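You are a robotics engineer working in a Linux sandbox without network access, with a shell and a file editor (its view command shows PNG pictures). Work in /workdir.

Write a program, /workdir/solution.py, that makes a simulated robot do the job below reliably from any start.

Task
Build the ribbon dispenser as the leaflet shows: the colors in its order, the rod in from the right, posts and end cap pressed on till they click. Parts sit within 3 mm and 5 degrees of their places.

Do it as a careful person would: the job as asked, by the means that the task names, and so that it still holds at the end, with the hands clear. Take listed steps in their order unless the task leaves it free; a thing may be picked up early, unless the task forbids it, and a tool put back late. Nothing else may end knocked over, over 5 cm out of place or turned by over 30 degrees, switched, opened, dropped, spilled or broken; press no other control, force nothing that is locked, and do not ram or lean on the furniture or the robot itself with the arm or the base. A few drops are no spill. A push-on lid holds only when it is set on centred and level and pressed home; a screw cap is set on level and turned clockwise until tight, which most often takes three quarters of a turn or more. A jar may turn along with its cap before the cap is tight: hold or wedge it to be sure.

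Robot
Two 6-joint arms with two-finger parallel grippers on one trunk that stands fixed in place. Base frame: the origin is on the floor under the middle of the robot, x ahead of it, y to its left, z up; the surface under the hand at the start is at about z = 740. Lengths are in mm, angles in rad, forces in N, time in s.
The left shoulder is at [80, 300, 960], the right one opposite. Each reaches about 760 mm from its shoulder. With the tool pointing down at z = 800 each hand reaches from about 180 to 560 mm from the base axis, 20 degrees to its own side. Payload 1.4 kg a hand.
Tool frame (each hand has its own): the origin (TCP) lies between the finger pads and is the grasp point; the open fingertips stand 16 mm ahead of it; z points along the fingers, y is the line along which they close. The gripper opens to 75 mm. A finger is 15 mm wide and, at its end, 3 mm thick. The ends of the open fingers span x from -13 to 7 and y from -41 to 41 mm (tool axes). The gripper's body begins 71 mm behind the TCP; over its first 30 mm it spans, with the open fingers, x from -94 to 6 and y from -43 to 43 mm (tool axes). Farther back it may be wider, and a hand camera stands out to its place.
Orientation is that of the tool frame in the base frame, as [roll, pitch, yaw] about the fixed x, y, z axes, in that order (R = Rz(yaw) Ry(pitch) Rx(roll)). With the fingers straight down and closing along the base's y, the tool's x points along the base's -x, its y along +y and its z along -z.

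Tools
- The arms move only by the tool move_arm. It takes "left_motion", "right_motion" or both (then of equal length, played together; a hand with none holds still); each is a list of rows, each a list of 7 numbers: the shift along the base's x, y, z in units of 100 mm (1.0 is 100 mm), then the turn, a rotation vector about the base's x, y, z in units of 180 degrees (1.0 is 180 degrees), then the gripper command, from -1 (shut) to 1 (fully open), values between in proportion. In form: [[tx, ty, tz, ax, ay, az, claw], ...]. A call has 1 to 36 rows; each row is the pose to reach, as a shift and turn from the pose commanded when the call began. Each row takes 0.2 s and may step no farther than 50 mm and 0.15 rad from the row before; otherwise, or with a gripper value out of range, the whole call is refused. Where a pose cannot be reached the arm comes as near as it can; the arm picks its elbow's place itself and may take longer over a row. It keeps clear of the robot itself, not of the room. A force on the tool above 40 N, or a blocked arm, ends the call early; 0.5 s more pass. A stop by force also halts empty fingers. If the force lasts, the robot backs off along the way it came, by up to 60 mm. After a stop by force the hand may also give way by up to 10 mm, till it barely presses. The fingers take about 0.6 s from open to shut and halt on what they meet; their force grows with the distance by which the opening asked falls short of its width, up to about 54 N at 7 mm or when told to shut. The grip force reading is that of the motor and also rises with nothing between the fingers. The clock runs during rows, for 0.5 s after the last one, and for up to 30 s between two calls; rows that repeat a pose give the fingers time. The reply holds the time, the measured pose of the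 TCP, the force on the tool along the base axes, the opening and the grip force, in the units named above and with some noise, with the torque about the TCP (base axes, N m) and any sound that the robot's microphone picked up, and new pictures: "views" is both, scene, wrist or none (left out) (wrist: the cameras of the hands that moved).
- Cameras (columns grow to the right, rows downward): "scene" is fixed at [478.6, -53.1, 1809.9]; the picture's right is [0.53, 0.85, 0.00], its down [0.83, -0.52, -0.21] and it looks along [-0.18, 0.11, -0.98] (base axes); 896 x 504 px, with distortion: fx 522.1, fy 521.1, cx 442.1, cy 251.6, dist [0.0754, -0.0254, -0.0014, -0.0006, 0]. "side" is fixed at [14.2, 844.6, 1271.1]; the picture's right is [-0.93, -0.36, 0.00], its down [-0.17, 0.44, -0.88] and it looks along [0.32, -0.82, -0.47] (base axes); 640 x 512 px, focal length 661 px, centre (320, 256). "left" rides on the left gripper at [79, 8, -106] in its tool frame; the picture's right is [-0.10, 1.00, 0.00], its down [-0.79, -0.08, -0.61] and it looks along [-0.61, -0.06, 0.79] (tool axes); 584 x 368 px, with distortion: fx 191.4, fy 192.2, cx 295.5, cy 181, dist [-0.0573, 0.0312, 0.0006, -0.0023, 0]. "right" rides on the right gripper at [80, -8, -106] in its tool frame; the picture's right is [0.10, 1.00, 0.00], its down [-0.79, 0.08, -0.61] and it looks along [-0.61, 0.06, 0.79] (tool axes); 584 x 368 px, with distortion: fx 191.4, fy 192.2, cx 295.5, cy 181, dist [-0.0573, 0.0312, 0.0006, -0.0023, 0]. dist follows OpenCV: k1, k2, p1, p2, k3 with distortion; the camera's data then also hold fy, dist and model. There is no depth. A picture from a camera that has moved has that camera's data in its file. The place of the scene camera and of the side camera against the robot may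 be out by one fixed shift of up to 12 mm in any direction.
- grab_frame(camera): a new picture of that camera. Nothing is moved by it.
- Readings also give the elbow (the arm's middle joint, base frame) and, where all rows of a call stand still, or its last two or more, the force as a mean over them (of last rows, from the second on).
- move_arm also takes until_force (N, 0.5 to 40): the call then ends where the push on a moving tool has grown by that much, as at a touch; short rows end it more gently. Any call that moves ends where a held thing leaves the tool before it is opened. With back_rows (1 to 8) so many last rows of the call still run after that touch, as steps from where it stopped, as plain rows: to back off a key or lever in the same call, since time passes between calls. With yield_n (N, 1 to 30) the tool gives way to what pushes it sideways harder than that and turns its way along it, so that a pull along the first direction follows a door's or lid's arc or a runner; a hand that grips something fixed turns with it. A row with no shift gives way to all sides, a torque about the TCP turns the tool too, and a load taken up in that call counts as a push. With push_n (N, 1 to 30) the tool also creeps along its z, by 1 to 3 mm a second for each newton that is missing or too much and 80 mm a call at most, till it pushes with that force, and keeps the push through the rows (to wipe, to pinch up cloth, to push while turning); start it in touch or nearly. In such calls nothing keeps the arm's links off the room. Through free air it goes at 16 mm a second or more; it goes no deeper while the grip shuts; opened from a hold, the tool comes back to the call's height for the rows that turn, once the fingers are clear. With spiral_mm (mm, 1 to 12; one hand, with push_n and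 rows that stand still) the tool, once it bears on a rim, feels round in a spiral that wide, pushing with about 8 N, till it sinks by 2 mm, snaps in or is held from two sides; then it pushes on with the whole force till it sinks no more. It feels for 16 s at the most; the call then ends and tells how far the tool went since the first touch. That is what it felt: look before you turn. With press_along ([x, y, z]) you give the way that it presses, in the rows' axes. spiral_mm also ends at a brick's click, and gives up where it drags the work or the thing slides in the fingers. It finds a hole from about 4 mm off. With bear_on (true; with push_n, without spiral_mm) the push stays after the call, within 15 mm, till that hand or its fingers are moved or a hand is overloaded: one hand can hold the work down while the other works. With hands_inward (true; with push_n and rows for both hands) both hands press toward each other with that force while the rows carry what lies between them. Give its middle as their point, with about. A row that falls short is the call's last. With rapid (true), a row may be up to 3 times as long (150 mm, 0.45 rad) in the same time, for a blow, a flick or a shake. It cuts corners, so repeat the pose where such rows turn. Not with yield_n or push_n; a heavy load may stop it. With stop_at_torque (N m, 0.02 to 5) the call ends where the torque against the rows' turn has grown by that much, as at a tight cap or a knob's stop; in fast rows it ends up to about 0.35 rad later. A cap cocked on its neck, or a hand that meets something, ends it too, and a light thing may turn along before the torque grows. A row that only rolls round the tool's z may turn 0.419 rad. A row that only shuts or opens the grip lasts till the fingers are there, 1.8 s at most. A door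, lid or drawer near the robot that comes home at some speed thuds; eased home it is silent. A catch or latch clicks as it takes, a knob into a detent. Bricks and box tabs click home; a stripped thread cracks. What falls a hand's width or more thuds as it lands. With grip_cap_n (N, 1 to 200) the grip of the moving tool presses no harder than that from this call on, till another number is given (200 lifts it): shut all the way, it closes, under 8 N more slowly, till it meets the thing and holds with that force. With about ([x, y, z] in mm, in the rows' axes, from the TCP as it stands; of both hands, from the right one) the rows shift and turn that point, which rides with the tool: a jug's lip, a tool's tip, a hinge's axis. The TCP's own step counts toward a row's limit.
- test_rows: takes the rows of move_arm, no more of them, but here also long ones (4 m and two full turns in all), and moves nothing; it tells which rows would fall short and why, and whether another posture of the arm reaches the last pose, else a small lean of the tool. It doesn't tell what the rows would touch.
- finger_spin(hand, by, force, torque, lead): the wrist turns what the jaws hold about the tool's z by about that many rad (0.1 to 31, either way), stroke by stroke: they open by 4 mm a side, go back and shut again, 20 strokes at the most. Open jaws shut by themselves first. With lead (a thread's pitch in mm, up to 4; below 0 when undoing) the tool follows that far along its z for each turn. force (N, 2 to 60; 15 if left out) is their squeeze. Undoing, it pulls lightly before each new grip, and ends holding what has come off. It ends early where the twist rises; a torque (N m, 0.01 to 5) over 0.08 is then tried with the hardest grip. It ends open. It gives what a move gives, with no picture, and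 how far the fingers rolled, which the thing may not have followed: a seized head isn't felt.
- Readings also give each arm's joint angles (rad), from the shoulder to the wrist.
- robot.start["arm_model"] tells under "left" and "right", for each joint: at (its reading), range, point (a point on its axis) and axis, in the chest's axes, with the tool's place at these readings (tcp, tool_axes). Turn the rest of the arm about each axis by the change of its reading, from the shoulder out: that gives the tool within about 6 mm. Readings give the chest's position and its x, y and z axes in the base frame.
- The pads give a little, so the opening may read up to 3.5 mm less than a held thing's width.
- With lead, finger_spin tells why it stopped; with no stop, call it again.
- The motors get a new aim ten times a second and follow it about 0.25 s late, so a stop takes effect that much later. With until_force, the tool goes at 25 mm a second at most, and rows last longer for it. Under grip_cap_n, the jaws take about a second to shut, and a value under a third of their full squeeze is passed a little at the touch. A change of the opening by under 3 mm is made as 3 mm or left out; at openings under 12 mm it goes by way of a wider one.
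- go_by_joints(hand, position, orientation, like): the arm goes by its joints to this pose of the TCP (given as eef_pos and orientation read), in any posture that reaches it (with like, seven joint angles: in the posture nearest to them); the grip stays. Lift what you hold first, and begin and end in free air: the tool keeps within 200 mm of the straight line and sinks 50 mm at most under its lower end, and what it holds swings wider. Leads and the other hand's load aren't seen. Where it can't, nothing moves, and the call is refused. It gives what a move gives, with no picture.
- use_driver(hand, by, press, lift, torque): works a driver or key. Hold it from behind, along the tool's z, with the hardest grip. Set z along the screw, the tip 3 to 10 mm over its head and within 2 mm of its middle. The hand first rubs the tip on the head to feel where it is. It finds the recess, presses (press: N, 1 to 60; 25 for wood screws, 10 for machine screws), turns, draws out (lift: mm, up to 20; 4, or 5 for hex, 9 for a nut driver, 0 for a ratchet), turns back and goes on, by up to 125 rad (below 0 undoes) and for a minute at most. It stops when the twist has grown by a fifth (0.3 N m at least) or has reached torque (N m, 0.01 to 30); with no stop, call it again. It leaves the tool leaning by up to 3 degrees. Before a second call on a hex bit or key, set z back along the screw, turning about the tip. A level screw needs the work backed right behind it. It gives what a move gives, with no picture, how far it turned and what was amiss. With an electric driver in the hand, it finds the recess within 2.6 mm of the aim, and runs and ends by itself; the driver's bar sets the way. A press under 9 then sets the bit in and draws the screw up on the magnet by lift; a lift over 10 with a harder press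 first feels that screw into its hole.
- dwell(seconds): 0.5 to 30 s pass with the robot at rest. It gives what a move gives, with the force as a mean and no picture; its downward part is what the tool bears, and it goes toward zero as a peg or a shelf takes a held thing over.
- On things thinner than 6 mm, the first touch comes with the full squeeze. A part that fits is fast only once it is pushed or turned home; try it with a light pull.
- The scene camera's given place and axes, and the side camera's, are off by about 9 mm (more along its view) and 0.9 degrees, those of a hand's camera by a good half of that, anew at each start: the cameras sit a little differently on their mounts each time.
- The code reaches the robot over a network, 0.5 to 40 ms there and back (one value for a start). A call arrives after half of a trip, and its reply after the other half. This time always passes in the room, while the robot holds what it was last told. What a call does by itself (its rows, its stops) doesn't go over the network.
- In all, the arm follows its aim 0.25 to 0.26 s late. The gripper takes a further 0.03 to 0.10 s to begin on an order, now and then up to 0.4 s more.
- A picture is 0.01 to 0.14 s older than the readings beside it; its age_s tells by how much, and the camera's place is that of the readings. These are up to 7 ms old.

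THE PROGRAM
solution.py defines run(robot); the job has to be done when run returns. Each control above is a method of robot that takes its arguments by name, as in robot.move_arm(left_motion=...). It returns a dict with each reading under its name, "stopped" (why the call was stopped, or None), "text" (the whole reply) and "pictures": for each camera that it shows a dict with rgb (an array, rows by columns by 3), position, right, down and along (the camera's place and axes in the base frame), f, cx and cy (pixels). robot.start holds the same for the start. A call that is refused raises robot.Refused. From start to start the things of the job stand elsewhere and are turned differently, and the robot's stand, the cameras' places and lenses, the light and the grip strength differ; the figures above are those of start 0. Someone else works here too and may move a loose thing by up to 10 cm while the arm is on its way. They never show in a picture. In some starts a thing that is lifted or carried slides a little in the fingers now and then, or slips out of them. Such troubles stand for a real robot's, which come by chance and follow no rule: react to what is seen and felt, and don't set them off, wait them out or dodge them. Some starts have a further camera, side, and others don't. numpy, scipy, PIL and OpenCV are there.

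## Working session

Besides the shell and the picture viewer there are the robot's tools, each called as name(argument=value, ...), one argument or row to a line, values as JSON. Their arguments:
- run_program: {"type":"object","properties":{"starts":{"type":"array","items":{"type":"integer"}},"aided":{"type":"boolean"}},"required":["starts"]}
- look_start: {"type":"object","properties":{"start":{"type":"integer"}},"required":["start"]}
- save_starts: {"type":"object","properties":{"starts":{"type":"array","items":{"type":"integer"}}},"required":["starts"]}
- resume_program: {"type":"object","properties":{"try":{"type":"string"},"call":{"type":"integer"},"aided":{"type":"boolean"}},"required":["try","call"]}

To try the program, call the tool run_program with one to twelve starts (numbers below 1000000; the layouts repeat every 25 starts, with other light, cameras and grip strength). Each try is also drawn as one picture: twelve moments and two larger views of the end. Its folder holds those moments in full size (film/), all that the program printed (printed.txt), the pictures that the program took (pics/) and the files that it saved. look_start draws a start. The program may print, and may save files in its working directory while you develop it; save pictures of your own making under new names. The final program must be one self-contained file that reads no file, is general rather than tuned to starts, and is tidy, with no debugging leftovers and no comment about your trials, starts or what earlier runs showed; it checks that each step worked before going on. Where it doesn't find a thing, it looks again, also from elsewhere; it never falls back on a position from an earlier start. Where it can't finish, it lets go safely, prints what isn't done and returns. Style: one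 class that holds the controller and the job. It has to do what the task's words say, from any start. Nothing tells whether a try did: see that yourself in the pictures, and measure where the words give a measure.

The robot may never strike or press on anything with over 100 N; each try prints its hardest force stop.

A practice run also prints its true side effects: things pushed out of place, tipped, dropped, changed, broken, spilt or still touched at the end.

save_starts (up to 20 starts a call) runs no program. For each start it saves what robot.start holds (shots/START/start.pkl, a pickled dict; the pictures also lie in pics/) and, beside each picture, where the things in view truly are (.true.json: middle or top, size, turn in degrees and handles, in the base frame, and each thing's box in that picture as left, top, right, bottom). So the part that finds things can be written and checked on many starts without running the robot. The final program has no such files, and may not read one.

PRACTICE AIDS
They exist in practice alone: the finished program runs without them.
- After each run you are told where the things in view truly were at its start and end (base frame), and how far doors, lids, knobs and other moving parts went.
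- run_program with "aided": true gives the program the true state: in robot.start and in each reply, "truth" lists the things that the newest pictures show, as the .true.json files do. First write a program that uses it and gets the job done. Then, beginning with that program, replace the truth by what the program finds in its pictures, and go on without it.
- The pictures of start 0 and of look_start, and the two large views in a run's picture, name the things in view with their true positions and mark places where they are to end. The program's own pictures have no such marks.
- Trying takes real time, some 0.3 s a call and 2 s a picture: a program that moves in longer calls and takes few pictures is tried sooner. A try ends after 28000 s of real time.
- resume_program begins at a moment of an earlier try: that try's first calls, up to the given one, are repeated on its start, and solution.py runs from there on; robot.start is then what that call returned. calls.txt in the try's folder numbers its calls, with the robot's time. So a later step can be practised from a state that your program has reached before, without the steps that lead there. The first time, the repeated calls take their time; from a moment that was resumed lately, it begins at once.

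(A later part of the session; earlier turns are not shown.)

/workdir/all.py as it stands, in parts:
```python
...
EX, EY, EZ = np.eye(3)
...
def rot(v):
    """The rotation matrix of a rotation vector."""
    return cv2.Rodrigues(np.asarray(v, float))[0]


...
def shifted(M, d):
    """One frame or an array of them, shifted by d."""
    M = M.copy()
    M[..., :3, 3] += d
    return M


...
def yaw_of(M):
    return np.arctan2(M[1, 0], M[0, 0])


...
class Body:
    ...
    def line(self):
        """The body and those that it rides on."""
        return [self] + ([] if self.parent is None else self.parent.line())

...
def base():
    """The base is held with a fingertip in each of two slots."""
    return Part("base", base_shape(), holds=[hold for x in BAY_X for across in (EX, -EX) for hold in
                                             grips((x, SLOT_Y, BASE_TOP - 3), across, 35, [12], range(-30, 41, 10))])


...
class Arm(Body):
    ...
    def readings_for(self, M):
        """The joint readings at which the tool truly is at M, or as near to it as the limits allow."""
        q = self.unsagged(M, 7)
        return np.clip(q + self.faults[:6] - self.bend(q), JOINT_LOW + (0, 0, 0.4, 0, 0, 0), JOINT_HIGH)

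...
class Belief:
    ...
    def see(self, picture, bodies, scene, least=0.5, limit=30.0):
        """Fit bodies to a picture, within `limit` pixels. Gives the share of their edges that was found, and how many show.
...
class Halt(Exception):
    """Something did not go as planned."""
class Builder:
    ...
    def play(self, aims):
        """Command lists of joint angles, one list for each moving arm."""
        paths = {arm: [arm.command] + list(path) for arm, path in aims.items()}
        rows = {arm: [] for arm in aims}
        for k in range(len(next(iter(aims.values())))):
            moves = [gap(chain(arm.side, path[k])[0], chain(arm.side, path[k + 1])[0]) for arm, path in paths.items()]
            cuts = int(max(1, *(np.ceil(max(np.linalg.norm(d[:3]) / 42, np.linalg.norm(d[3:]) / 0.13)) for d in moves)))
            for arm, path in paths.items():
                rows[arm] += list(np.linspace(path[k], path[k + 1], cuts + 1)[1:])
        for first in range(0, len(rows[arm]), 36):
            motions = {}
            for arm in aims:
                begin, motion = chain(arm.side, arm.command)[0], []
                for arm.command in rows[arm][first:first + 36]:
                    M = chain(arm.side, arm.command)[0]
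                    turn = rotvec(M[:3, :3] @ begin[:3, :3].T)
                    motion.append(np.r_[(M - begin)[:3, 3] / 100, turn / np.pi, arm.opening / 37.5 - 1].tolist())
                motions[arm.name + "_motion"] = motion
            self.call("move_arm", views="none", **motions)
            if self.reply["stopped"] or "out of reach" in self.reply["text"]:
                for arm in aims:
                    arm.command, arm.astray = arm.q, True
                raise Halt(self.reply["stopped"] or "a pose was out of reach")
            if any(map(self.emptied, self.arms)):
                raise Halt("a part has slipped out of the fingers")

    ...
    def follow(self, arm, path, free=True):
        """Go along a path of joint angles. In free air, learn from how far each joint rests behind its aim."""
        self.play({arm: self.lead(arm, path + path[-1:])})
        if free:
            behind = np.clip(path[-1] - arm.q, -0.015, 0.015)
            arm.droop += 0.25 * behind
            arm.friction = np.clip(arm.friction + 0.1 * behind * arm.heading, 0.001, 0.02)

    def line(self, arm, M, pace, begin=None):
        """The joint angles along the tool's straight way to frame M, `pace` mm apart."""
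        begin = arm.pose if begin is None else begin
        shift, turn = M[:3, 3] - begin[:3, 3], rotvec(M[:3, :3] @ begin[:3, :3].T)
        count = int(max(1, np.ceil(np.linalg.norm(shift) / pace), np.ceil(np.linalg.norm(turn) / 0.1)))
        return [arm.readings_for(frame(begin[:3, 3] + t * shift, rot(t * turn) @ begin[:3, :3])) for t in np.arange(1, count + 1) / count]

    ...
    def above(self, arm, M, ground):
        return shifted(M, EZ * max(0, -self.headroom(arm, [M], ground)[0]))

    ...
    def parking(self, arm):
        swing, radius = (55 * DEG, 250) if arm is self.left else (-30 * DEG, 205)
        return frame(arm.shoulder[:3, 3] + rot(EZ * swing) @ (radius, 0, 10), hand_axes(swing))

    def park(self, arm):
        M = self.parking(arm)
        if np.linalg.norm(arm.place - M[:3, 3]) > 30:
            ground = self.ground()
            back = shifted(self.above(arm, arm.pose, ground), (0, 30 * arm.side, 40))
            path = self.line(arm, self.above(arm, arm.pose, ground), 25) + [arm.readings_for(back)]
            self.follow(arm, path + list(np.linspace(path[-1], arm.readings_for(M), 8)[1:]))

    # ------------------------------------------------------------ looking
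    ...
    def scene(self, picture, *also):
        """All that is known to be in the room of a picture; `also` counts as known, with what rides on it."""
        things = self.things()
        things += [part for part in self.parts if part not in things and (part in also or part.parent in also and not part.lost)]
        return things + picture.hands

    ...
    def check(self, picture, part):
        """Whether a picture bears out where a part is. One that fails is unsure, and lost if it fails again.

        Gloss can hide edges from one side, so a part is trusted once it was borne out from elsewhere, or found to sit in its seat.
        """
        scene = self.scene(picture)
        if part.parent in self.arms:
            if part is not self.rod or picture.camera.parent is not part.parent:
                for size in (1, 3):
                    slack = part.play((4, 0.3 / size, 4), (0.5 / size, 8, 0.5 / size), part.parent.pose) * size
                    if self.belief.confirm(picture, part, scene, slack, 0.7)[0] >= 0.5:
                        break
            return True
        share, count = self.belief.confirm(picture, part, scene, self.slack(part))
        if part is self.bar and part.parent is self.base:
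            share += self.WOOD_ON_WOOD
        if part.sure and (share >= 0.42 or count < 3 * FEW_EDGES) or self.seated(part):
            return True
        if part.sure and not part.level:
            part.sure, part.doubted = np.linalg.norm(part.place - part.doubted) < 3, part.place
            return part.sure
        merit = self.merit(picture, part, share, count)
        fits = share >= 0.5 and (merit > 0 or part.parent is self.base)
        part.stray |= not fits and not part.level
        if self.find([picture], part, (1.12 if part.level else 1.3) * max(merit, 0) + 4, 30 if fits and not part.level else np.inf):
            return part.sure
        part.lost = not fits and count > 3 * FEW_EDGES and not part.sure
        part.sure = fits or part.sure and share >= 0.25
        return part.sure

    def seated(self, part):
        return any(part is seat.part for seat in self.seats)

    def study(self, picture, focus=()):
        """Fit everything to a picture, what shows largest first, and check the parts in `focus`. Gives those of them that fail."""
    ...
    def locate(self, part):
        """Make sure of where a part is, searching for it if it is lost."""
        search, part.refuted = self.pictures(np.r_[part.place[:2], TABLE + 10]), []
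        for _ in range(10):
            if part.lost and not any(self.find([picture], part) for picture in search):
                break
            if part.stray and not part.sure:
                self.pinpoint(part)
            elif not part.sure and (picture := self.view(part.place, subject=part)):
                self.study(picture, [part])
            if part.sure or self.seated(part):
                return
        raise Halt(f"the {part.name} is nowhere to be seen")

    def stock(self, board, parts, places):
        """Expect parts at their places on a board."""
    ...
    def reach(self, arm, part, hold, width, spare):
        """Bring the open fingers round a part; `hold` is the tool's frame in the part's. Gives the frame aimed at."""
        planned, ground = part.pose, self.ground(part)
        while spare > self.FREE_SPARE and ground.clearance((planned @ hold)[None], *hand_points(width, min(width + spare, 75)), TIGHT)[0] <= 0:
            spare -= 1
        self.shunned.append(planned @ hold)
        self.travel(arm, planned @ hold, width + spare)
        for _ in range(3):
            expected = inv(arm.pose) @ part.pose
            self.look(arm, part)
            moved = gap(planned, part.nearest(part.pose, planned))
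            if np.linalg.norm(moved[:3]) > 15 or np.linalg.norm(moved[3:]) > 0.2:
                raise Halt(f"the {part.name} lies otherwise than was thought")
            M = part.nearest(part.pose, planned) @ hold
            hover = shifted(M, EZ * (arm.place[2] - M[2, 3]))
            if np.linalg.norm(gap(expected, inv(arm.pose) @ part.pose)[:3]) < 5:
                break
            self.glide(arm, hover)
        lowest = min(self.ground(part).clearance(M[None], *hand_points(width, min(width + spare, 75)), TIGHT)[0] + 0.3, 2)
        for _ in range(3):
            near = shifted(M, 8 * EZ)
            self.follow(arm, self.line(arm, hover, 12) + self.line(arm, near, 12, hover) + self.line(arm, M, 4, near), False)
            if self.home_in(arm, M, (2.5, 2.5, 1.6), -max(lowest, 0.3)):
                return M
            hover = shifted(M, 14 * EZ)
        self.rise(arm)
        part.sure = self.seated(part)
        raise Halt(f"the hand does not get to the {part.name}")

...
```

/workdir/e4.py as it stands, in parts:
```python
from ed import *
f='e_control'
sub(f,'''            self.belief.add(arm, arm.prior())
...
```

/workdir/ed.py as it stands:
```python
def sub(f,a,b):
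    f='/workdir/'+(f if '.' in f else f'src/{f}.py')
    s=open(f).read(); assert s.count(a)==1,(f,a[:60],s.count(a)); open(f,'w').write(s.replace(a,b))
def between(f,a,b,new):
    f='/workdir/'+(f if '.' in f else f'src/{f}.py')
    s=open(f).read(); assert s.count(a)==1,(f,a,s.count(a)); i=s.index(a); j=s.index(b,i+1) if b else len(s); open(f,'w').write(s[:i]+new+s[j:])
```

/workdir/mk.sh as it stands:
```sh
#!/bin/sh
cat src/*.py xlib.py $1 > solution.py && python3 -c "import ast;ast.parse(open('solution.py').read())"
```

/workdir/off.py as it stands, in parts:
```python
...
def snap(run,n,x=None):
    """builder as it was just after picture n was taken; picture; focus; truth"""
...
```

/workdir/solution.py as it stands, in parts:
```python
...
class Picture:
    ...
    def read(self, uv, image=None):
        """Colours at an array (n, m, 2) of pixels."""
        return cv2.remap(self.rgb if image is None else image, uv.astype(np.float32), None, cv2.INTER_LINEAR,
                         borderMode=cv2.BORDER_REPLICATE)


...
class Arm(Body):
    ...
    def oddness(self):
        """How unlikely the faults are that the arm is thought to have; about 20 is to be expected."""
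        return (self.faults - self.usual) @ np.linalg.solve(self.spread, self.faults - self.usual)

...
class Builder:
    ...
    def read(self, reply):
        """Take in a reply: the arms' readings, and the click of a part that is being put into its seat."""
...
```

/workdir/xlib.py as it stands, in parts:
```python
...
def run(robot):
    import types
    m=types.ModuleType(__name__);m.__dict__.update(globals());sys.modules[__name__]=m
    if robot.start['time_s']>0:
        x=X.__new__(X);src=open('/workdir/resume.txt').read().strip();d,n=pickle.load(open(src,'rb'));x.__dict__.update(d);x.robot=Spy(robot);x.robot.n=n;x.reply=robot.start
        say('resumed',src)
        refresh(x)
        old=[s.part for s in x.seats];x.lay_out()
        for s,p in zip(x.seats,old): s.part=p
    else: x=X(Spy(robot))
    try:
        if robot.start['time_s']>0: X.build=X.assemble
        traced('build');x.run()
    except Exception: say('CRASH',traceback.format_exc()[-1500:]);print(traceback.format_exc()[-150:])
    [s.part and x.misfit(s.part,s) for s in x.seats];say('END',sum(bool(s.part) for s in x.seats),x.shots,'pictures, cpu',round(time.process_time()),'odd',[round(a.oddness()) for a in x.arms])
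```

View /workdir/tmp/a.png

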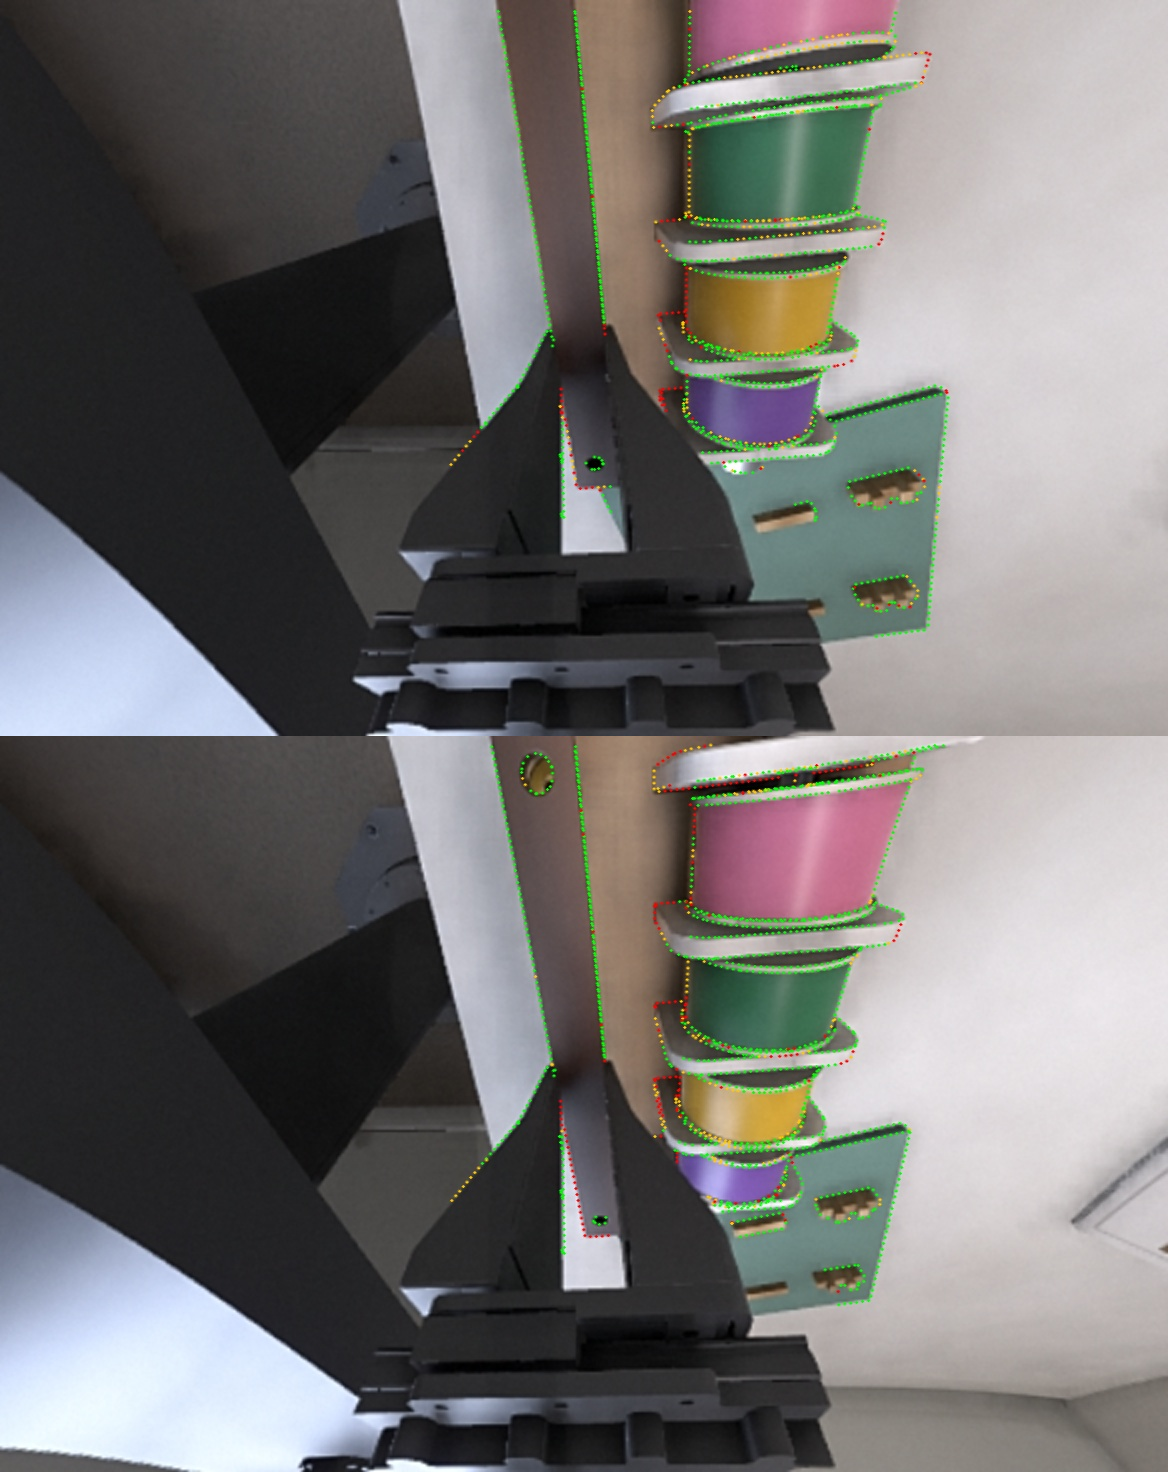

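```bash
cd /workdir; grep -c "stopped in row.*left the tool" runs/0[23]*/log.txt 2>/dev/null | grep -v ":0" | tr '\n' ' '; echo; grep -l "was refused" runs/*/log.txt | tr '\n' ' '; python3 - <<'E'
from ed import *
sub('e_control','''            if self.reply["stopped"] or "out of reach" in self.reply["text"]:
                for arm in aims:
''','''            if self.reply["stopped"] or "out of reach" in self.reply["text"]:
                for arm in self.arms:
''')
sub('e_control','''        """Command lists of joint angles, one list for each moving arm."""''','''        """Command lists of joint angles, one list for each moving arm. A stop changes the commands of both arms: they are `astray`."""''')
sub('e_control','''        part.sure = self.seated(part)
        raise Halt(f"the hand does not get''','''        part.sure, arm.astray = self.seated(part), True
        raise Halt(f"the hand does not get''')
sub('e_control','''            share += self.WOOD_ON_WOOD
''','''            share += self.WOOD_ON_WOOD
        if part is self.base and share < 0.5:
            built = [part] + list(filter(self.seated, self.parts))
            share = max(share, self.belief.see(picture, built, scene, np.inf, 4.5)[0] - 0.15)
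''')
sub('e_control','''        Gloss can hide edges from one side, so a part is trusted once it was borne out from elsewhere, or found to sit in its seat.
''','''        Gloss can hide edges from one side, so a part is trusted once it was borne out from elsewhere, or found to sit in its seat.
        Where little of the base shows, what is built on it speaks for it.
''')
sub('e_control','''                self.study(picture, [part])
            if part.sure or self.seated(part):
                return
''','''                self.study(picture, [part])
            elif not part.sure:
                self.park(*self.arms)
            if part.sure or self.seated(part):
                return
''')
E
grep -n "self.park(" src/*.py | cut -c1-140
```

```text
runs/027_start16/log.txt:2 runs/027_start21/log.txt:2 runs/028_start21/log.txt:4 runs/030_start18/log.txt:2 runs/030_start23/log.txt:2 runs/030_start24/log.txt:3 runs/034_start5/log.txt:2 runs/035_start42/log.txt:2 runs/035_start44/log.txt:5 runs/036_start50/log.txt:2 runs/038_start62/log.txt:2 runs/038_start65/log.txt:6 
src/e_control.py:204:            self.park(self.other(arm))
src/e_control.py:412:                    self.park(arm)
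src/e_control.py:444:                self.park(*self.arms)
src/e_control.py:587:        self.park(taker)
src/e_control.py:610:        self.park(empty)
src/e_control.py:770:        self.park(self.other(arm))
src/e_control.py:883:                self.park(eyes.pop())
```

```bash
cd /workdir; python3 - <<'E'
from ed import *
sub('e_control','''    def park(self, arm):
        M = self.parking(arm)
        if np.linalg.norm(arm.place - M[:3, 3]) > 30:
            ground = self.ground()
            back = shifted(self.above(arm, arm.pose, ground), (0, 30 * arm.side, 40))
            path = self.line(arm, self.above(arm, arm.pose, ground), 25) + [arm.readings_for(back)]
            self.follow(arm, path + list(np.linspace(path[-1], arm.readings_for(M), 8)[1:]))
''','''    def park(self, *arms):
        for arm in arms:
            M = self.parking(arm)
            if np.linalg.norm(arm.place - M[:3, 3]) > 30:
                high = self.above(arm, arm.pose, self.ground())
                path = self.line(arm, high, 25) + [arm.readings_for(shifted(high, (0, 30 * arm.side, 40)))]
                self.follow(arm, path + list(np.linspace(path[-1], arm.readings_for(M), 8)[1:]))
''')
sub('e_control','''                for arm in self.arms:
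                    self.park(arm)
''','''                self.park(*self.arms)
''')
E
cat > t63.py <<'E'
from off import *
import resource
for n in (142,147):
    for d in ((0,0,0),(0,42,0),(20,0,0),(0,21,0),(30,60,0)):
        x,p,f,t=snap('038_start65',n)
        x.base.local=shifted(x.base.local,rot(EZ*(yaw_of(x.base.pose)+np.pi/2))@d)
        built=[x.base]+list(filter(x.seated,x.parts))
        j=x.belief.see(p,built,x.scene(p),np.inf,4.5)
        t=time.process_time();r=x.study(p,f)
        print(n,d,np.round(j,2),[q.name for q in r],x.base.place,x.base.sure,'%.1fs'%(time.process_time()-t),resource.getrusage(0).ru_maxrss//1024)
E
python3 t63.py
```

```text
142 (0, 0, 0) [  0.77 672.54] [] [363.3  146.29 740.1 ] True 0.5s 110
142 (0, 42, 0) [  0.29 572.34] ['base'] [360.02 188.66 740.1 ] False 7.6s 204
142 (20, 0, 0) [  0.26 720.2 ] ['base'] [383.22 148.33 740.1 ] False 7.4s 216
142 (0, 21, 0) [  0.05 619.57] ['base'] [361.65 167.72 740.1 ] False 7.1s 217
142 (30, 60, 0) [  0.03 561.81] ['base'] [388.54 208.93 740.1 ] False 7.4s 217
147 (0, 0, 0) [  0.7  801.52] [] [363.29 146.07 740.1 ] True 0.5s 217
147 (0, 42, 0) [  0.35 633.22] ['base'] [359.91 187.97 740.1 ] False 7.3s 217
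147 (20, 0, 0) [  0.23 873.06] ['base'] [383.17 147.68 740.1 ] False 8.0s 217
147 (0, 21, 0) [  0.06 661.79] ['base'] [361.57 167.03 740.1 ] False 7.2s 219
147 (30, 60, 0) [  0.03 640.06] ['base'] [388.39 208.28 740.1 ] False 7.9s 221
```

```bash
cd /workdir; python3 - <<'E'
s=open('xlib.py').read()
s=s.replace("'odd',[round(a.oddness()) for a in x.arms])","'odd',[round(a.oddness()) for a in x.arms],__import__('resource').getrusage(0).ru_maxrss//1024,'MB')")
open('xlib.py','w').write(s)
E
./mk.sh; rm -rf src_042; cp -r src src_042; tail -2 solution.py | cut -c1-250
```

```text
    except Exception: say('CRASH',traceback.format_exc()[-1500:]);print(traceback.format_exc()[-150:])
    [s.part and x.misfit(s.part,s) for s in x.seats];say('END',sum(bool(s.part) for s in x.seats),x.shots,'pictures, cpu',round(time.process_time()),'odd',[round(a.oddness()) for a in x.arms],__import__('resource').getrusage(0).ru_maxrss//1024,'MB')
```

run_program(
  starts=[64,65,44,70,71,72,73,74],
)

```text
start 64: the program ran to its end; ended at 1741 s after 702 calls; force stops 0; side effects: none; picture: runs/042_start64/film.png
truly, at the start (base frame, mm): dispenser base middle [331.0, 151.0, 758.0], turned -159.0 degrees; white divider middle [259.0, 568.0, 779.0], turned -82.0 degrees; white divider middle [265.0, 522.0, 779.0], turned -82.0 degrees; white divider middle [271.0, 477.0, 779.0], turned -82.0 degrees; white divider middle [277.0, 431.0, 779.0], turned -82.0 degrees; white divider middle [284.0, 386.0, 779.0], turned -82.0 degrees; pink ribbon spool middle [390.0, 461.0, 776.0], turned 8.0 degrees; green ribbon spool middle [399.0, 397.0, 776.0], turned 8.0 degrees; yellow ribbon spool middle [373.0, 587.0, 776.0], turned 8.0 degrees; purple ribbon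 spool middle [382.0, 524.0, 776.0], turned 8.0 degrees; spool rod middle [436.0, -111.0, 764.0], turned 180.0 degrees; dark guide bar middle [370.0, -109.0, 760.0], turned -90.0 degrees; rod end cap middle [294.0, -184.0, 759.0], turned 0.0 degrees; brass guide post middle [276.0, 0.0, 756.0], turned -153.0 degrees; brass guide post middle [323.0, -65.0, 756.0], turned -90.0 degrees; rod board middle [365.0, -109.0, 752.0], turned -90.0 degrees
truly, at the end (base frame, mm): dispenser base middle [398.0, 159.0, 758.0], turned -92.0 degrees; white divider middle [415.0, 76.0, 785.0], turned -92.0 degrees; white divider middle [414.0, 116.0, 788.0], turned -92.0 degrees; white divider middle [414.0, 155.0, 793.0], turned -92.0 degrees; white divider middle [414.0, 194.0, 798.0], turned -92.0 degrees; white divider middle [412.0, 232.0, 804.0], turned -93.0 degrees; pink ribbon spool middle [413.0, 212.0, 807.0], turned 153.0 degrees; green ribbon spool middle [413.0, 172.0, 802.0], turned 156.0 degrees; yellow ribbon spool middle [413.0, 136.0, 797.0], turned 46.0 degrees; purple ribbon spool middle [415.0, 97.0, 794.0], turned 3.0 degrees; spool rod middle [413.0, 157.0, 804.0], turned 97.0 degrees; dark guide bar middle [298.0, 68.0, 765.0], turned -13.0 degrees; rod end cap middle [418.0, 257.0, 779.0], turned -72.0 degrees; brass guide post middle [307.0, 241.0, 755.0], turned -117.0 degrees; brass guide post middle [327.0, -40.0, 763.0], turned 130.0 degrees; spool board middle [326.0, 484.0, 750.0], turned -82.0 degrees
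Stopped, because the fingers did not close on the end cap.
Not done: end cap, post, post, bar

start 65: the program ran to its end; ended at 933 s after 512 calls; force stops 0; side effects: none; picture: runs/042_start65/film.png
truly, at the start (base frame, mm): dispenser base middle [414.0, 189.0, 758.0], turned 26.0 degrees; white divider middle [350.0, 543.0, 779.0], turned -74.0 degrees; white divider middle [363.0, 499.0, 779.0], turned -74.0 degrees; white divider middle [376.0, 454.0, 779.0], turned -74.0 degrees; white divider middle [388.0, 410.0, 779.0], turned -74.0 degrees; white divider middle [401.0, 366.0, 779.0], turned -74.0 degrees; pink ribbon spool middle [496.0, 456.0, 776.0], turned 16.0 degrees; green ribbon spool middle [513.0, 394.0, 776.0], turned 16.0 degrees; yellow ribbon spool middle [460.0, 579.0, 776.0], turned 16.0 degrees; purple ribbon spool middle [478.0, 517.0, 776.0], turned 16.0 degrees; spool rod middle [535.0, -89.0, 764.0], turned -162.0 degrees; dark guide bar middle [473.0, -108.0, 760.0], turned -72.0 degrees; rod end cap middle [424.0, -203.0, 759.0], turned 18.0 degrees; brass guide post middle [400.0, -38.0, 756.0], turned -95.0 degrees; brass guide post middle [432.0, -93.0, 756.0], turned 48.0 degrees; spool board middle [428.0, 470.0, 750.0], turned -74.0 degrees
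truly, at the end (base frame, mm): dispenser base middle [362.0, 141.0, 758.0], turned -85.0 degrees; white divider middle [378.0, 184.0, 785.0], turned 95.0 degrees; white divider middle [385.0, 101.0, 785.0], turned -85.0 degrees; white divider middle [382.0, 143.0, 785.0], turned -85.0 degrees; white divider middle [389.0, 58.0, 785.0], turned -85.0 degrees; white divider middle [375.0, 225.0, 785.0], turned -85.0 degrees; pink ribbon spool middle [377.0, 205.0, 794.0], turned -175.0 degrees; green ribbon spool middle [381.0, 164.0, 794.0], turned -176.0 degrees; yellow ribbon spool middle [383.0, 121.0, 794.0], turned -175.0 degrees; purple ribbon spool middle [387.0, 81.0, 794.0], turned -175.0 degrees; spool rod middle [382.0, 142.0, 794.0], turned -175.0 degrees; dark guide bar middle [314.0, 137.0, 791.0], turned -85.0 degrees; rod end cap middle [374.0, 242.0, 794.0], turned 5.0 degrees; brass guide post middle [308.0, 221.0, 781.0], turned 10.0 degrees; brass guide post middle [321.0, 53.0, 781.0], turned 175.0 degrees; spool board middle [429.0, 468.0, 750.0], turned -74.0 degrees
The dispenser is built.

start 44: the program ran to its end; ended at 809 s after 454 calls; force stops 0; side effects: none; picture: runs/042_start44/film.png
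truly, at the start (base frame, mm): dispenser base middle [536.0, 67.0, 758.0], turned 148.0 degrees; white divider middle [493.0, 458.0, 779.0], turned -98.0 degrees; white divider middle [487.0, 412.0, 779.0], turned -98.0 degrees; white divider middle [480.0, 367.0, 779.0], turned -98.0 degrees; white divider middle [473.0, 321.0, 779.0], turned -98.0 degrees; white divider middle [467.0, 276.0, 779.0], turned -98.0 degrees; pink ribbon spool middle [590.0, 318.0, 776.0], turned -8.0 degrees; green ribbon spool middle [581.0, 255.0, 776.0], turned -8.0 degrees; yellow ribbon spool middle [609.0, 445.0, 776.0], turned -8.0 degrees; purple ribbon spool middle [599.0, 382.0, 776.0], turned -8.0 degrees; spool rod middle [617.0, -220.0, 764.0], turned -171.0 degrees; dark guide bar middle [552.0, -229.0, 760.0], turned -81.0 degrees; rod end cap middle [490.0, -315.0, 759.0], turned 9.0 degrees; brass guide post middle [466.0, -162.0, 763.0], turned 99.0 degrees; brass guide post middle [477.0, -215.0, 756.0], turned 136.0 degrees; rod board middle [547.0, -230.0, 752.0], turned -81.0 degrees
truly, at the end (base frame, mm): dispenser base middle [475.0, 34.0, 758.0], turned -92.0 degrees; white divider middle [493.0, -49.0, 785.0], turned -92.0 degrees; white divider middle [494.0, -7.0, 785.0], turned -92.0 degrees; white divider middle [495.0, 33.0, 785.0], turned -92.0 degrees; white divider middle [496.0, 75.0, 785.0], turned -92.0 degrees; white divider middle [497.0, 117.0, 785.0], turned -92.0 degrees; pink ribbon spool middle [497.0, 98.0, 794.0], turned 178.0 degrees; green ribbon spool middle [496.0, 56.0, 794.0], turned 178.0 degrees; yellow ribbon spool middle [494.0, 14.0, 794.0], turned 178.0 degrees; purple ribbon spool middle [492.0, -28.0, 794.0], turned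 -2.0 degrees; spool rod middle [494.0, 34.0, 794.0], turned 179.0 degrees; dark guide bar middle [427.0, 36.0, 791.0], turned 89.0 degrees; rod end cap middle [496.0, 135.0, 794.0], turned 179.0 degrees; brass guide post middle [429.0, 119.0, 781.0], turned 55.0 degrees; brass guide post middle [424.0, -49.0, 781.0], turned -112.0 degrees; spool board middle [534.0, 358.0, 750.0], turned -98.0 degrees
The dispenser is built.

start 70: the program ran to its end; ended at 687 s after 387 calls; force stops 0; side effects: none; picture: runs/042_start70/film.png
truly, at the start (base frame, mm): dispenser base middle [471.0, 181.0, 758.0], turned 159.0 degrees; white divider middle [346.0, 575.0, 779.0], turned -81.0 degrees; white divider middle [354.0, 529.0, 779.0], turned -81.0 degrees; white divider middle [361.0, 484.0, 779.0], turned -81.0 degrees; white divider middle [369.0, 439.0, 779.0], turned -81.0 degrees; white divider middle [376.0, 393.0, 779.0], turned -81.0 degrees; pink ribbon spool middle [481.0, 471.0, 776.0], turned 9.0 degrees; green ribbon spool middle [491.0, 408.0, 776.0], turned 9.0 degrees; yellow ribbon spool middle [460.0, 598.0, 776.0], turned 9.0 degrees; purple ribbon spool middle [471.0, 534.0, 776.0], turned 9.0 degrees; spool rod middle [520.0, -130.0, 764.0], turned -172.0 degrees; dark guide bar middle [454.0, -138.0, 760.0], turned -82.0 degrees; rod end cap middle [390.0, -223.0, 759.0], turned 8.0 degrees; brass guide post middle [374.0, -100.0, 756.0], turned 174.0 degrees; brass guide post middle [402.0, -133.0, 756.0], turned 8.0 degrees; rod board middle [449.0, -139.0, 752.0], turned -82.0 degrees
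truly, at the end (base frame, mm): dispenser base middle [373.0, 117.0, 758.0], turned -91.0 degrees; white divider middle [391.0, 32.0, 785.0], turned -91.0 degrees; white divider middle [392.0, 74.0, 785.0], turned -91.0 degrees; white divider middle [393.0, 116.0, 785.0], turned -91.0 degrees; white divider middle [394.0, 159.0, 785.0], turned -91.0 degrees; white divider middle [395.0, 200.0, 785.0], turned -91.0 degrees; pink ribbon spool middle [395.0, 178.0, 794.0], turned 179.0 degrees; green ribbon spool middle [394.0, 139.0, 794.0], turned 179.0 degrees; yellow ribbon spool middle [393.0, 97.0, 794.0], turned 179.0 degrees; purple ribbon spool middle [392.0, 55.0, 794.0], turned 179.0 degrees; spool rod middle [393.0, 116.0, 794.0], turned 179.0 degrees; dark guide bar middle [325.0, 118.0, 791.0], turned -91.0 degrees; rod end cap middle [394.0, 217.0, 794.0], turned -1.0 degrees; brass guide post middle [323.0, 34.0, 781.0], turned 49.0 degrees; brass guide post middle [327.0, 202.0, 781.0], turned -50.0 degrees; spool board middle [416.0, 493.0, 750.0], turned -81.0 degrees
The dispenser is built.

start 71: the program ran to its end; ended at 678 s after 363 calls; force stops 0; side effects: none; picture: runs/042_start71/film.png
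truly, at the start (base frame, mm): dispenser base middle [399.0, -51.0, 758.0], turned -99.0 degrees; white divider middle [267.0, 356.0, 779.0], turned -91.0 degrees; white divider middle [266.0, 310.0, 779.0], turned -91.0 degrees; white divider middle [265.0, 264.0, 779.0], turned -91.0 degrees; white divider middle [264.0, 218.0, 779.0], turned -91.0 degrees; white divider middle [263.0, 172.0, 779.0], turned -91.0 degrees; pink ribbon spool middle [380.0, 230.0, 776.0], turned -1.0 degrees; green ribbon spool middle [379.0, 166.0, 776.0], turned -1.0 degrees; yellow ribbon spool middle [383.0, 358.0, 776.0], turned -1.0 degrees; purple ribbon spool middle [381.0, 294.0, 776.0], turned -1.0 degrees; spool rod middle [428.0, -318.0, 764.0], turned -177.0 degrees; dark guide bar middle [363.0, -321.0, 760.0], turned -87.0 degrees; rod end cap middle [292.0, -400.0, 759.0], turned 3.0 degrees; brass guide post middle [249.0, -243.0, 756.0], turned -162.0 degrees; brass guide post middle [302.0, -284.0, 756.0], turned -27.0 degrees; spool board middle [320.0, 263.0, 750.0], turned -91.0 degrees
truly, at the end (base frame, mm): dispenser base middle [397.0, -11.0, 758.0], turned -91.0 degrees; white divider middle [414.0, -96.0, 785.0], turned -91.0 degrees; white divider middle [415.0, -54.0, 785.0], turned -92.0 degrees; white divider middle [416.0, -11.0, 785.0], turned -91.0 degrees; white divider middle [417.0, 31.0, 785.0], turned -91.0 degrees; white divider middle [418.0, 72.0, 785.0], turned -91.0 degrees; pink ribbon spool middle [418.0, 51.0, 794.0], turned -1.0 degrees; green ribbon spool middle [417.0, 9.0, 794.0], turned -1.0 degrees; yellow ribbon spool middle [415.0, -32.0, 794.0], turned -1.0 degrees; purple ribbon spool middle [416.0, -74.0, 794.0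], turned -1.0 degrees; spool rod middle [415.0, -12.0, 794.0], turned 178.0 degrees; dark guide bar middle [349.0, -10.0, 791.0], turned 89.0 degrees; rod end cap middle [418.0, 89.0, 794.0], turned -1.0 degrees; brass guide post middle [351.0, 74.0, 781.0], turned -160.0 degrees; brass guide post middle [347.0, -94.0, 781.0], turned -153.0 degrees; rod board middle [357.0, -321.0, 752.0], turned -87.0 degrees
The dispenser is built.

start 72: the program ran to its end; ended at 631 s after 357 calls; force stops 0; side effects: none; picture: runs/042_start72/film.png
truly, at the start (base frame, mm): dispenser base middle [403.0, -40.0, 758.0], turned 148.0 degrees; white divider middle [369.0, 361.0, 779.0], turned -92.0 degrees; white divider middle [367.0, 315.0, 779.0], turned -92.0 degrees; white divider middle [366.0, 269.0, 779.0], turned -92.0 degrees; white divider middle [365.0, 223.0, 779.0], turned -92.0 degrees; white divider middle [363.0, 177.0, 779.0], turned -92.0 degrees; pink ribbon spool middle [481.0, 234.0, 776.0], turned -2.0 degrees; green ribbon spool middle [479.0, 170.0, 776.0], turned -2.0 degrees; yellow ribbon spool middle [485.0, 362.0, 776.0], turned -2.0 degrees; purple ribbon spool middle [483.0, 298.0, 776.0], turned -2.0 degrees; spool rod middle [510.0, -316.0, 764.0], turned -169.0 degrees; dark guide bar middle [446.0, -328.0, 760.0], turned -79.0 degrees; rod end cap middle [387.0, -417.0, 759.0], turned 11.0 degrees; brass guide post middle [337.0, -267.0, 756.0], turned 45.0 degrees; brass guide post middle [349.0, -302.0, 756.0], turned 1.0 degrees; rod board middle [441.0, -329.0, 752.0], turned -79.0 degrees
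truly, at the end (base frame, mm): dispenser base middle [395.0, -3.0, 758.0], turned -90.0 degrees; white divider middle [415.0, -87.0, 785.0], turned -90.0 degrees; white divider middle [415.0, -45.0, 785.0], turned -90.0 degrees; white divider middle [414.0, -3.0, 785.0], turned -90.0 degrees; white divider middle [414.0, 39.0, 785.0], turned -90.0 degrees; white divider middle [414.0, 80.0, 785.0], turned -90.0 degrees; pink ribbon spool middle [414.0, 60.0, 794.0], turned 0.0 degrees; green ribbon spool middle [414.0, 17.0, 794.0], turned 0.0 degrees; yellow ribbon spool middle [414.0, -22.0, 794.0], turned 1.0 degrees; purple ribbon spool middle [416.0, -66.0, 794.0], turned 0.0 degrees; spool rod middle [414.0, -3.0, 794.0], turned -180.0 degrees; dark guide bar middle [346.0, -3.0, 791.0], turned 90.0 degrees; rod end cap middle [413.0, 98.0, 794.0], turned -180.0 degrees; brass guide post middle [348.0, -87.0, 781.0], turned 110.0 degrees; brass guide post middle [346.0, 81.0, 781.0], turned -100.0 degrees; rod board middle [441.0, -329.0, 752.0], turned -79.0 degrees
The dispenser is built.

start 73: the program ran to its end; ended at 648 s after 348 calls; force stops 0; side effects: none; picture: runs/042_start73/film.png
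truly, at the start (base frame, mm): dispenser base middle [401.0, 89.0, 758.0], turned -100.0 degrees; white divider middle [235.0, 471.0, 779.0], turned -79.0 degrees; white divider middle [243.0, 426.0, 779.0], turned -79.0 degrees; white divider middle [252.0, 380.0, 779.0], turned -79.0 degrees; white divider middle [261.0, 335.0, 779.0], turned -79.0 degrees; white divider middle [269.0, 290.0, 779.0], turned -79.0 degrees; pink ribbon spool middle [372.0, 371.0, 776.0], turned 11.0 degrees; green ribbon spool middle [384.0, 308.0, 776.0], turned 11.0 degrees; yellow ribbon spool middle [348.0, 496.0, 776.0], turned 11.0 degrees; purple ribbon spool middle [360.0, 433.0, 776.0], turned 11.0 degrees; spool rod middle [434.0, -232.0, 764.0], turned -156.0 degrees; dark guide bar middle [374.0, -257.0, 760.0], turned -66.0 degrees; rod end cap middle [334.0, -356.0, 759.0], turned 24.0 degrees; brass guide post middle [241.0, -189.0, 756.0], turned -20.0 degrees; brass guide post middle [240.0, -244.0, 756.0], turned 167.0 degrees; spool board middle [306.0, 391.0, 750.0], turned -79.0 degrees
truly, at the end (base frame, mm): dispenser base middle [381.0, 38.0, 758.0], turned -88.0 degrees; white divider middle [404.0, -44.0, 785.0], turned -88.0 degrees; white divider middle [402.0, -3.0, 785.0], turned -88.0 degrees; white divider middle [401.0, 38.0, 785.0], turned -88.0 degrees; white divider middle [400.0, 81.0, 785.0], turned -88.0 degrees; white divider middle [399.0, 123.0, 785.0], turned -88.0 degrees; pink ribbon spool middle [398.0, 102.0, 794.0], turned 2.0 degrees; green ribbon spool middle [400.0, 61.0, 794.0], turned 2.0 degrees; yellow ribbon spool middle [402.0, 18.0, 794.0], turned 2.0 degrees; purple ribbon spool middle [403.0, -22.0, 794.0], turned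 2.0 degrees; spool rod middle [402.0, 40.0, 794.0], turned -178.0 degrees; dark guide bar middle [333.0, 37.0, 791.0], turned 92.0 degrees; rod end cap middle [398.0, 141.0, 794.0], turned -178.0 degrees; brass guide post middle [330.0, 120.0, 781.0], turned -8.0 degrees; brass guide post middle [336.0, -47.0, 781.0], turned 113.0 degrees; spool board middle [306.0, 391.0, 750.0], turned -79.0 degrees
The dispenser is built.

start 74: the program ran to its end; ended at 766 s after 449 calls; force stops 0; side effects: none; picture: runs/042_start74/film.png
truly, at the start (base frame, mm): dispenser base middle [482.0, 9.0, 758.0], turned -83.0 degrees; white divider middle [385.0, 421.0, 779.0], turned -84.0 degrees; white divider middle [390.0, 375.0, 779.0], turned -84.0 degrees; white divider middle [394.0, 329.0, 779.0], turned -84.0 degrees; white divider middle [399.0, 283.0, 779.0], turned -84.0 degrees; white divider middle [404.0, 238.0, 779.0], turned -84.0 degrees; pink ribbon spool middle [513.0, 309.0, 776.0], turned 6.0 degrees; green ribbon spool middle [519.0, 245.0, 776.0], turned 6.0 degrees; yellow ribbon spool middle [500.0, 436.0, 776.0], turned 6.0 degrees; purple ribbon spool middle [506.0, 373.0, 776.0], turned 6.0 degrees; spool rod middle [574.0, -282.0, 764.0], turned -180.0 degrees; dark guide bar middle [509.0, -281.0, 760.0], turned -90.0 degrees; rod end cap middle [433.0, -357.0, 759.0], turned 0.0 degrees; brass guide post middle [395.0, -197.0, 756.0], turned 140.0 degrees; brass guide post middle [415.0, -300.0, 756.0], turned 2.0 degrees; spool board middle [449.0, 335.0, 750.0], turned -84.0 degrees
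truly, at the end (base frame, mm): dispenser base middle [398.0, 12.0, 758.0], turned -89.0 degrees; white divider middle [419.0, -70.0, 785.0], turned -89.0 degrees; white divider middle [419.0, -29.0, 785.0], turned -89.0 degrees; white divider middle [418.0, 13.0, 785.0], turned -89.0 degrees; white divider middle [417.0, 55.0, 785.0], turned -89.0 degrees; white divider middle [417.0, 96.0, 785.0], turned -89.0 degrees; pink ribbon spool middle [417.0, 76.0, 794.0], turned 1.0 degrees; green ribbon spool middle [417.0, 33.0, 794.0], turned 1.0 degrees; yellow ribbon spool middle [418.0, -9.0, 794.0], turned 1.0 degrees; purple ribbon spool middle [419.0, -49.0, 794.0], turned 1.0 degrees; spool rod middle [418.0, 12.0, 794.0], turned -179.0 degrees; dark guide bar middle [350.0, 12.0, 791.0], turned 91.0 degrees; rod end cap middle [416.0, 113.0, 794.0], turned 1.0 degrees; brass guide post middle [349.0, 96.0, 781.0], turned -145.0 degrees; brass guide post middle [352.0, -72.0, 781.0], turned -157.0 degrees; rod board middle [503.0, -281.0, 752.0], turned -90.0 degrees
The dispenser is built.
```

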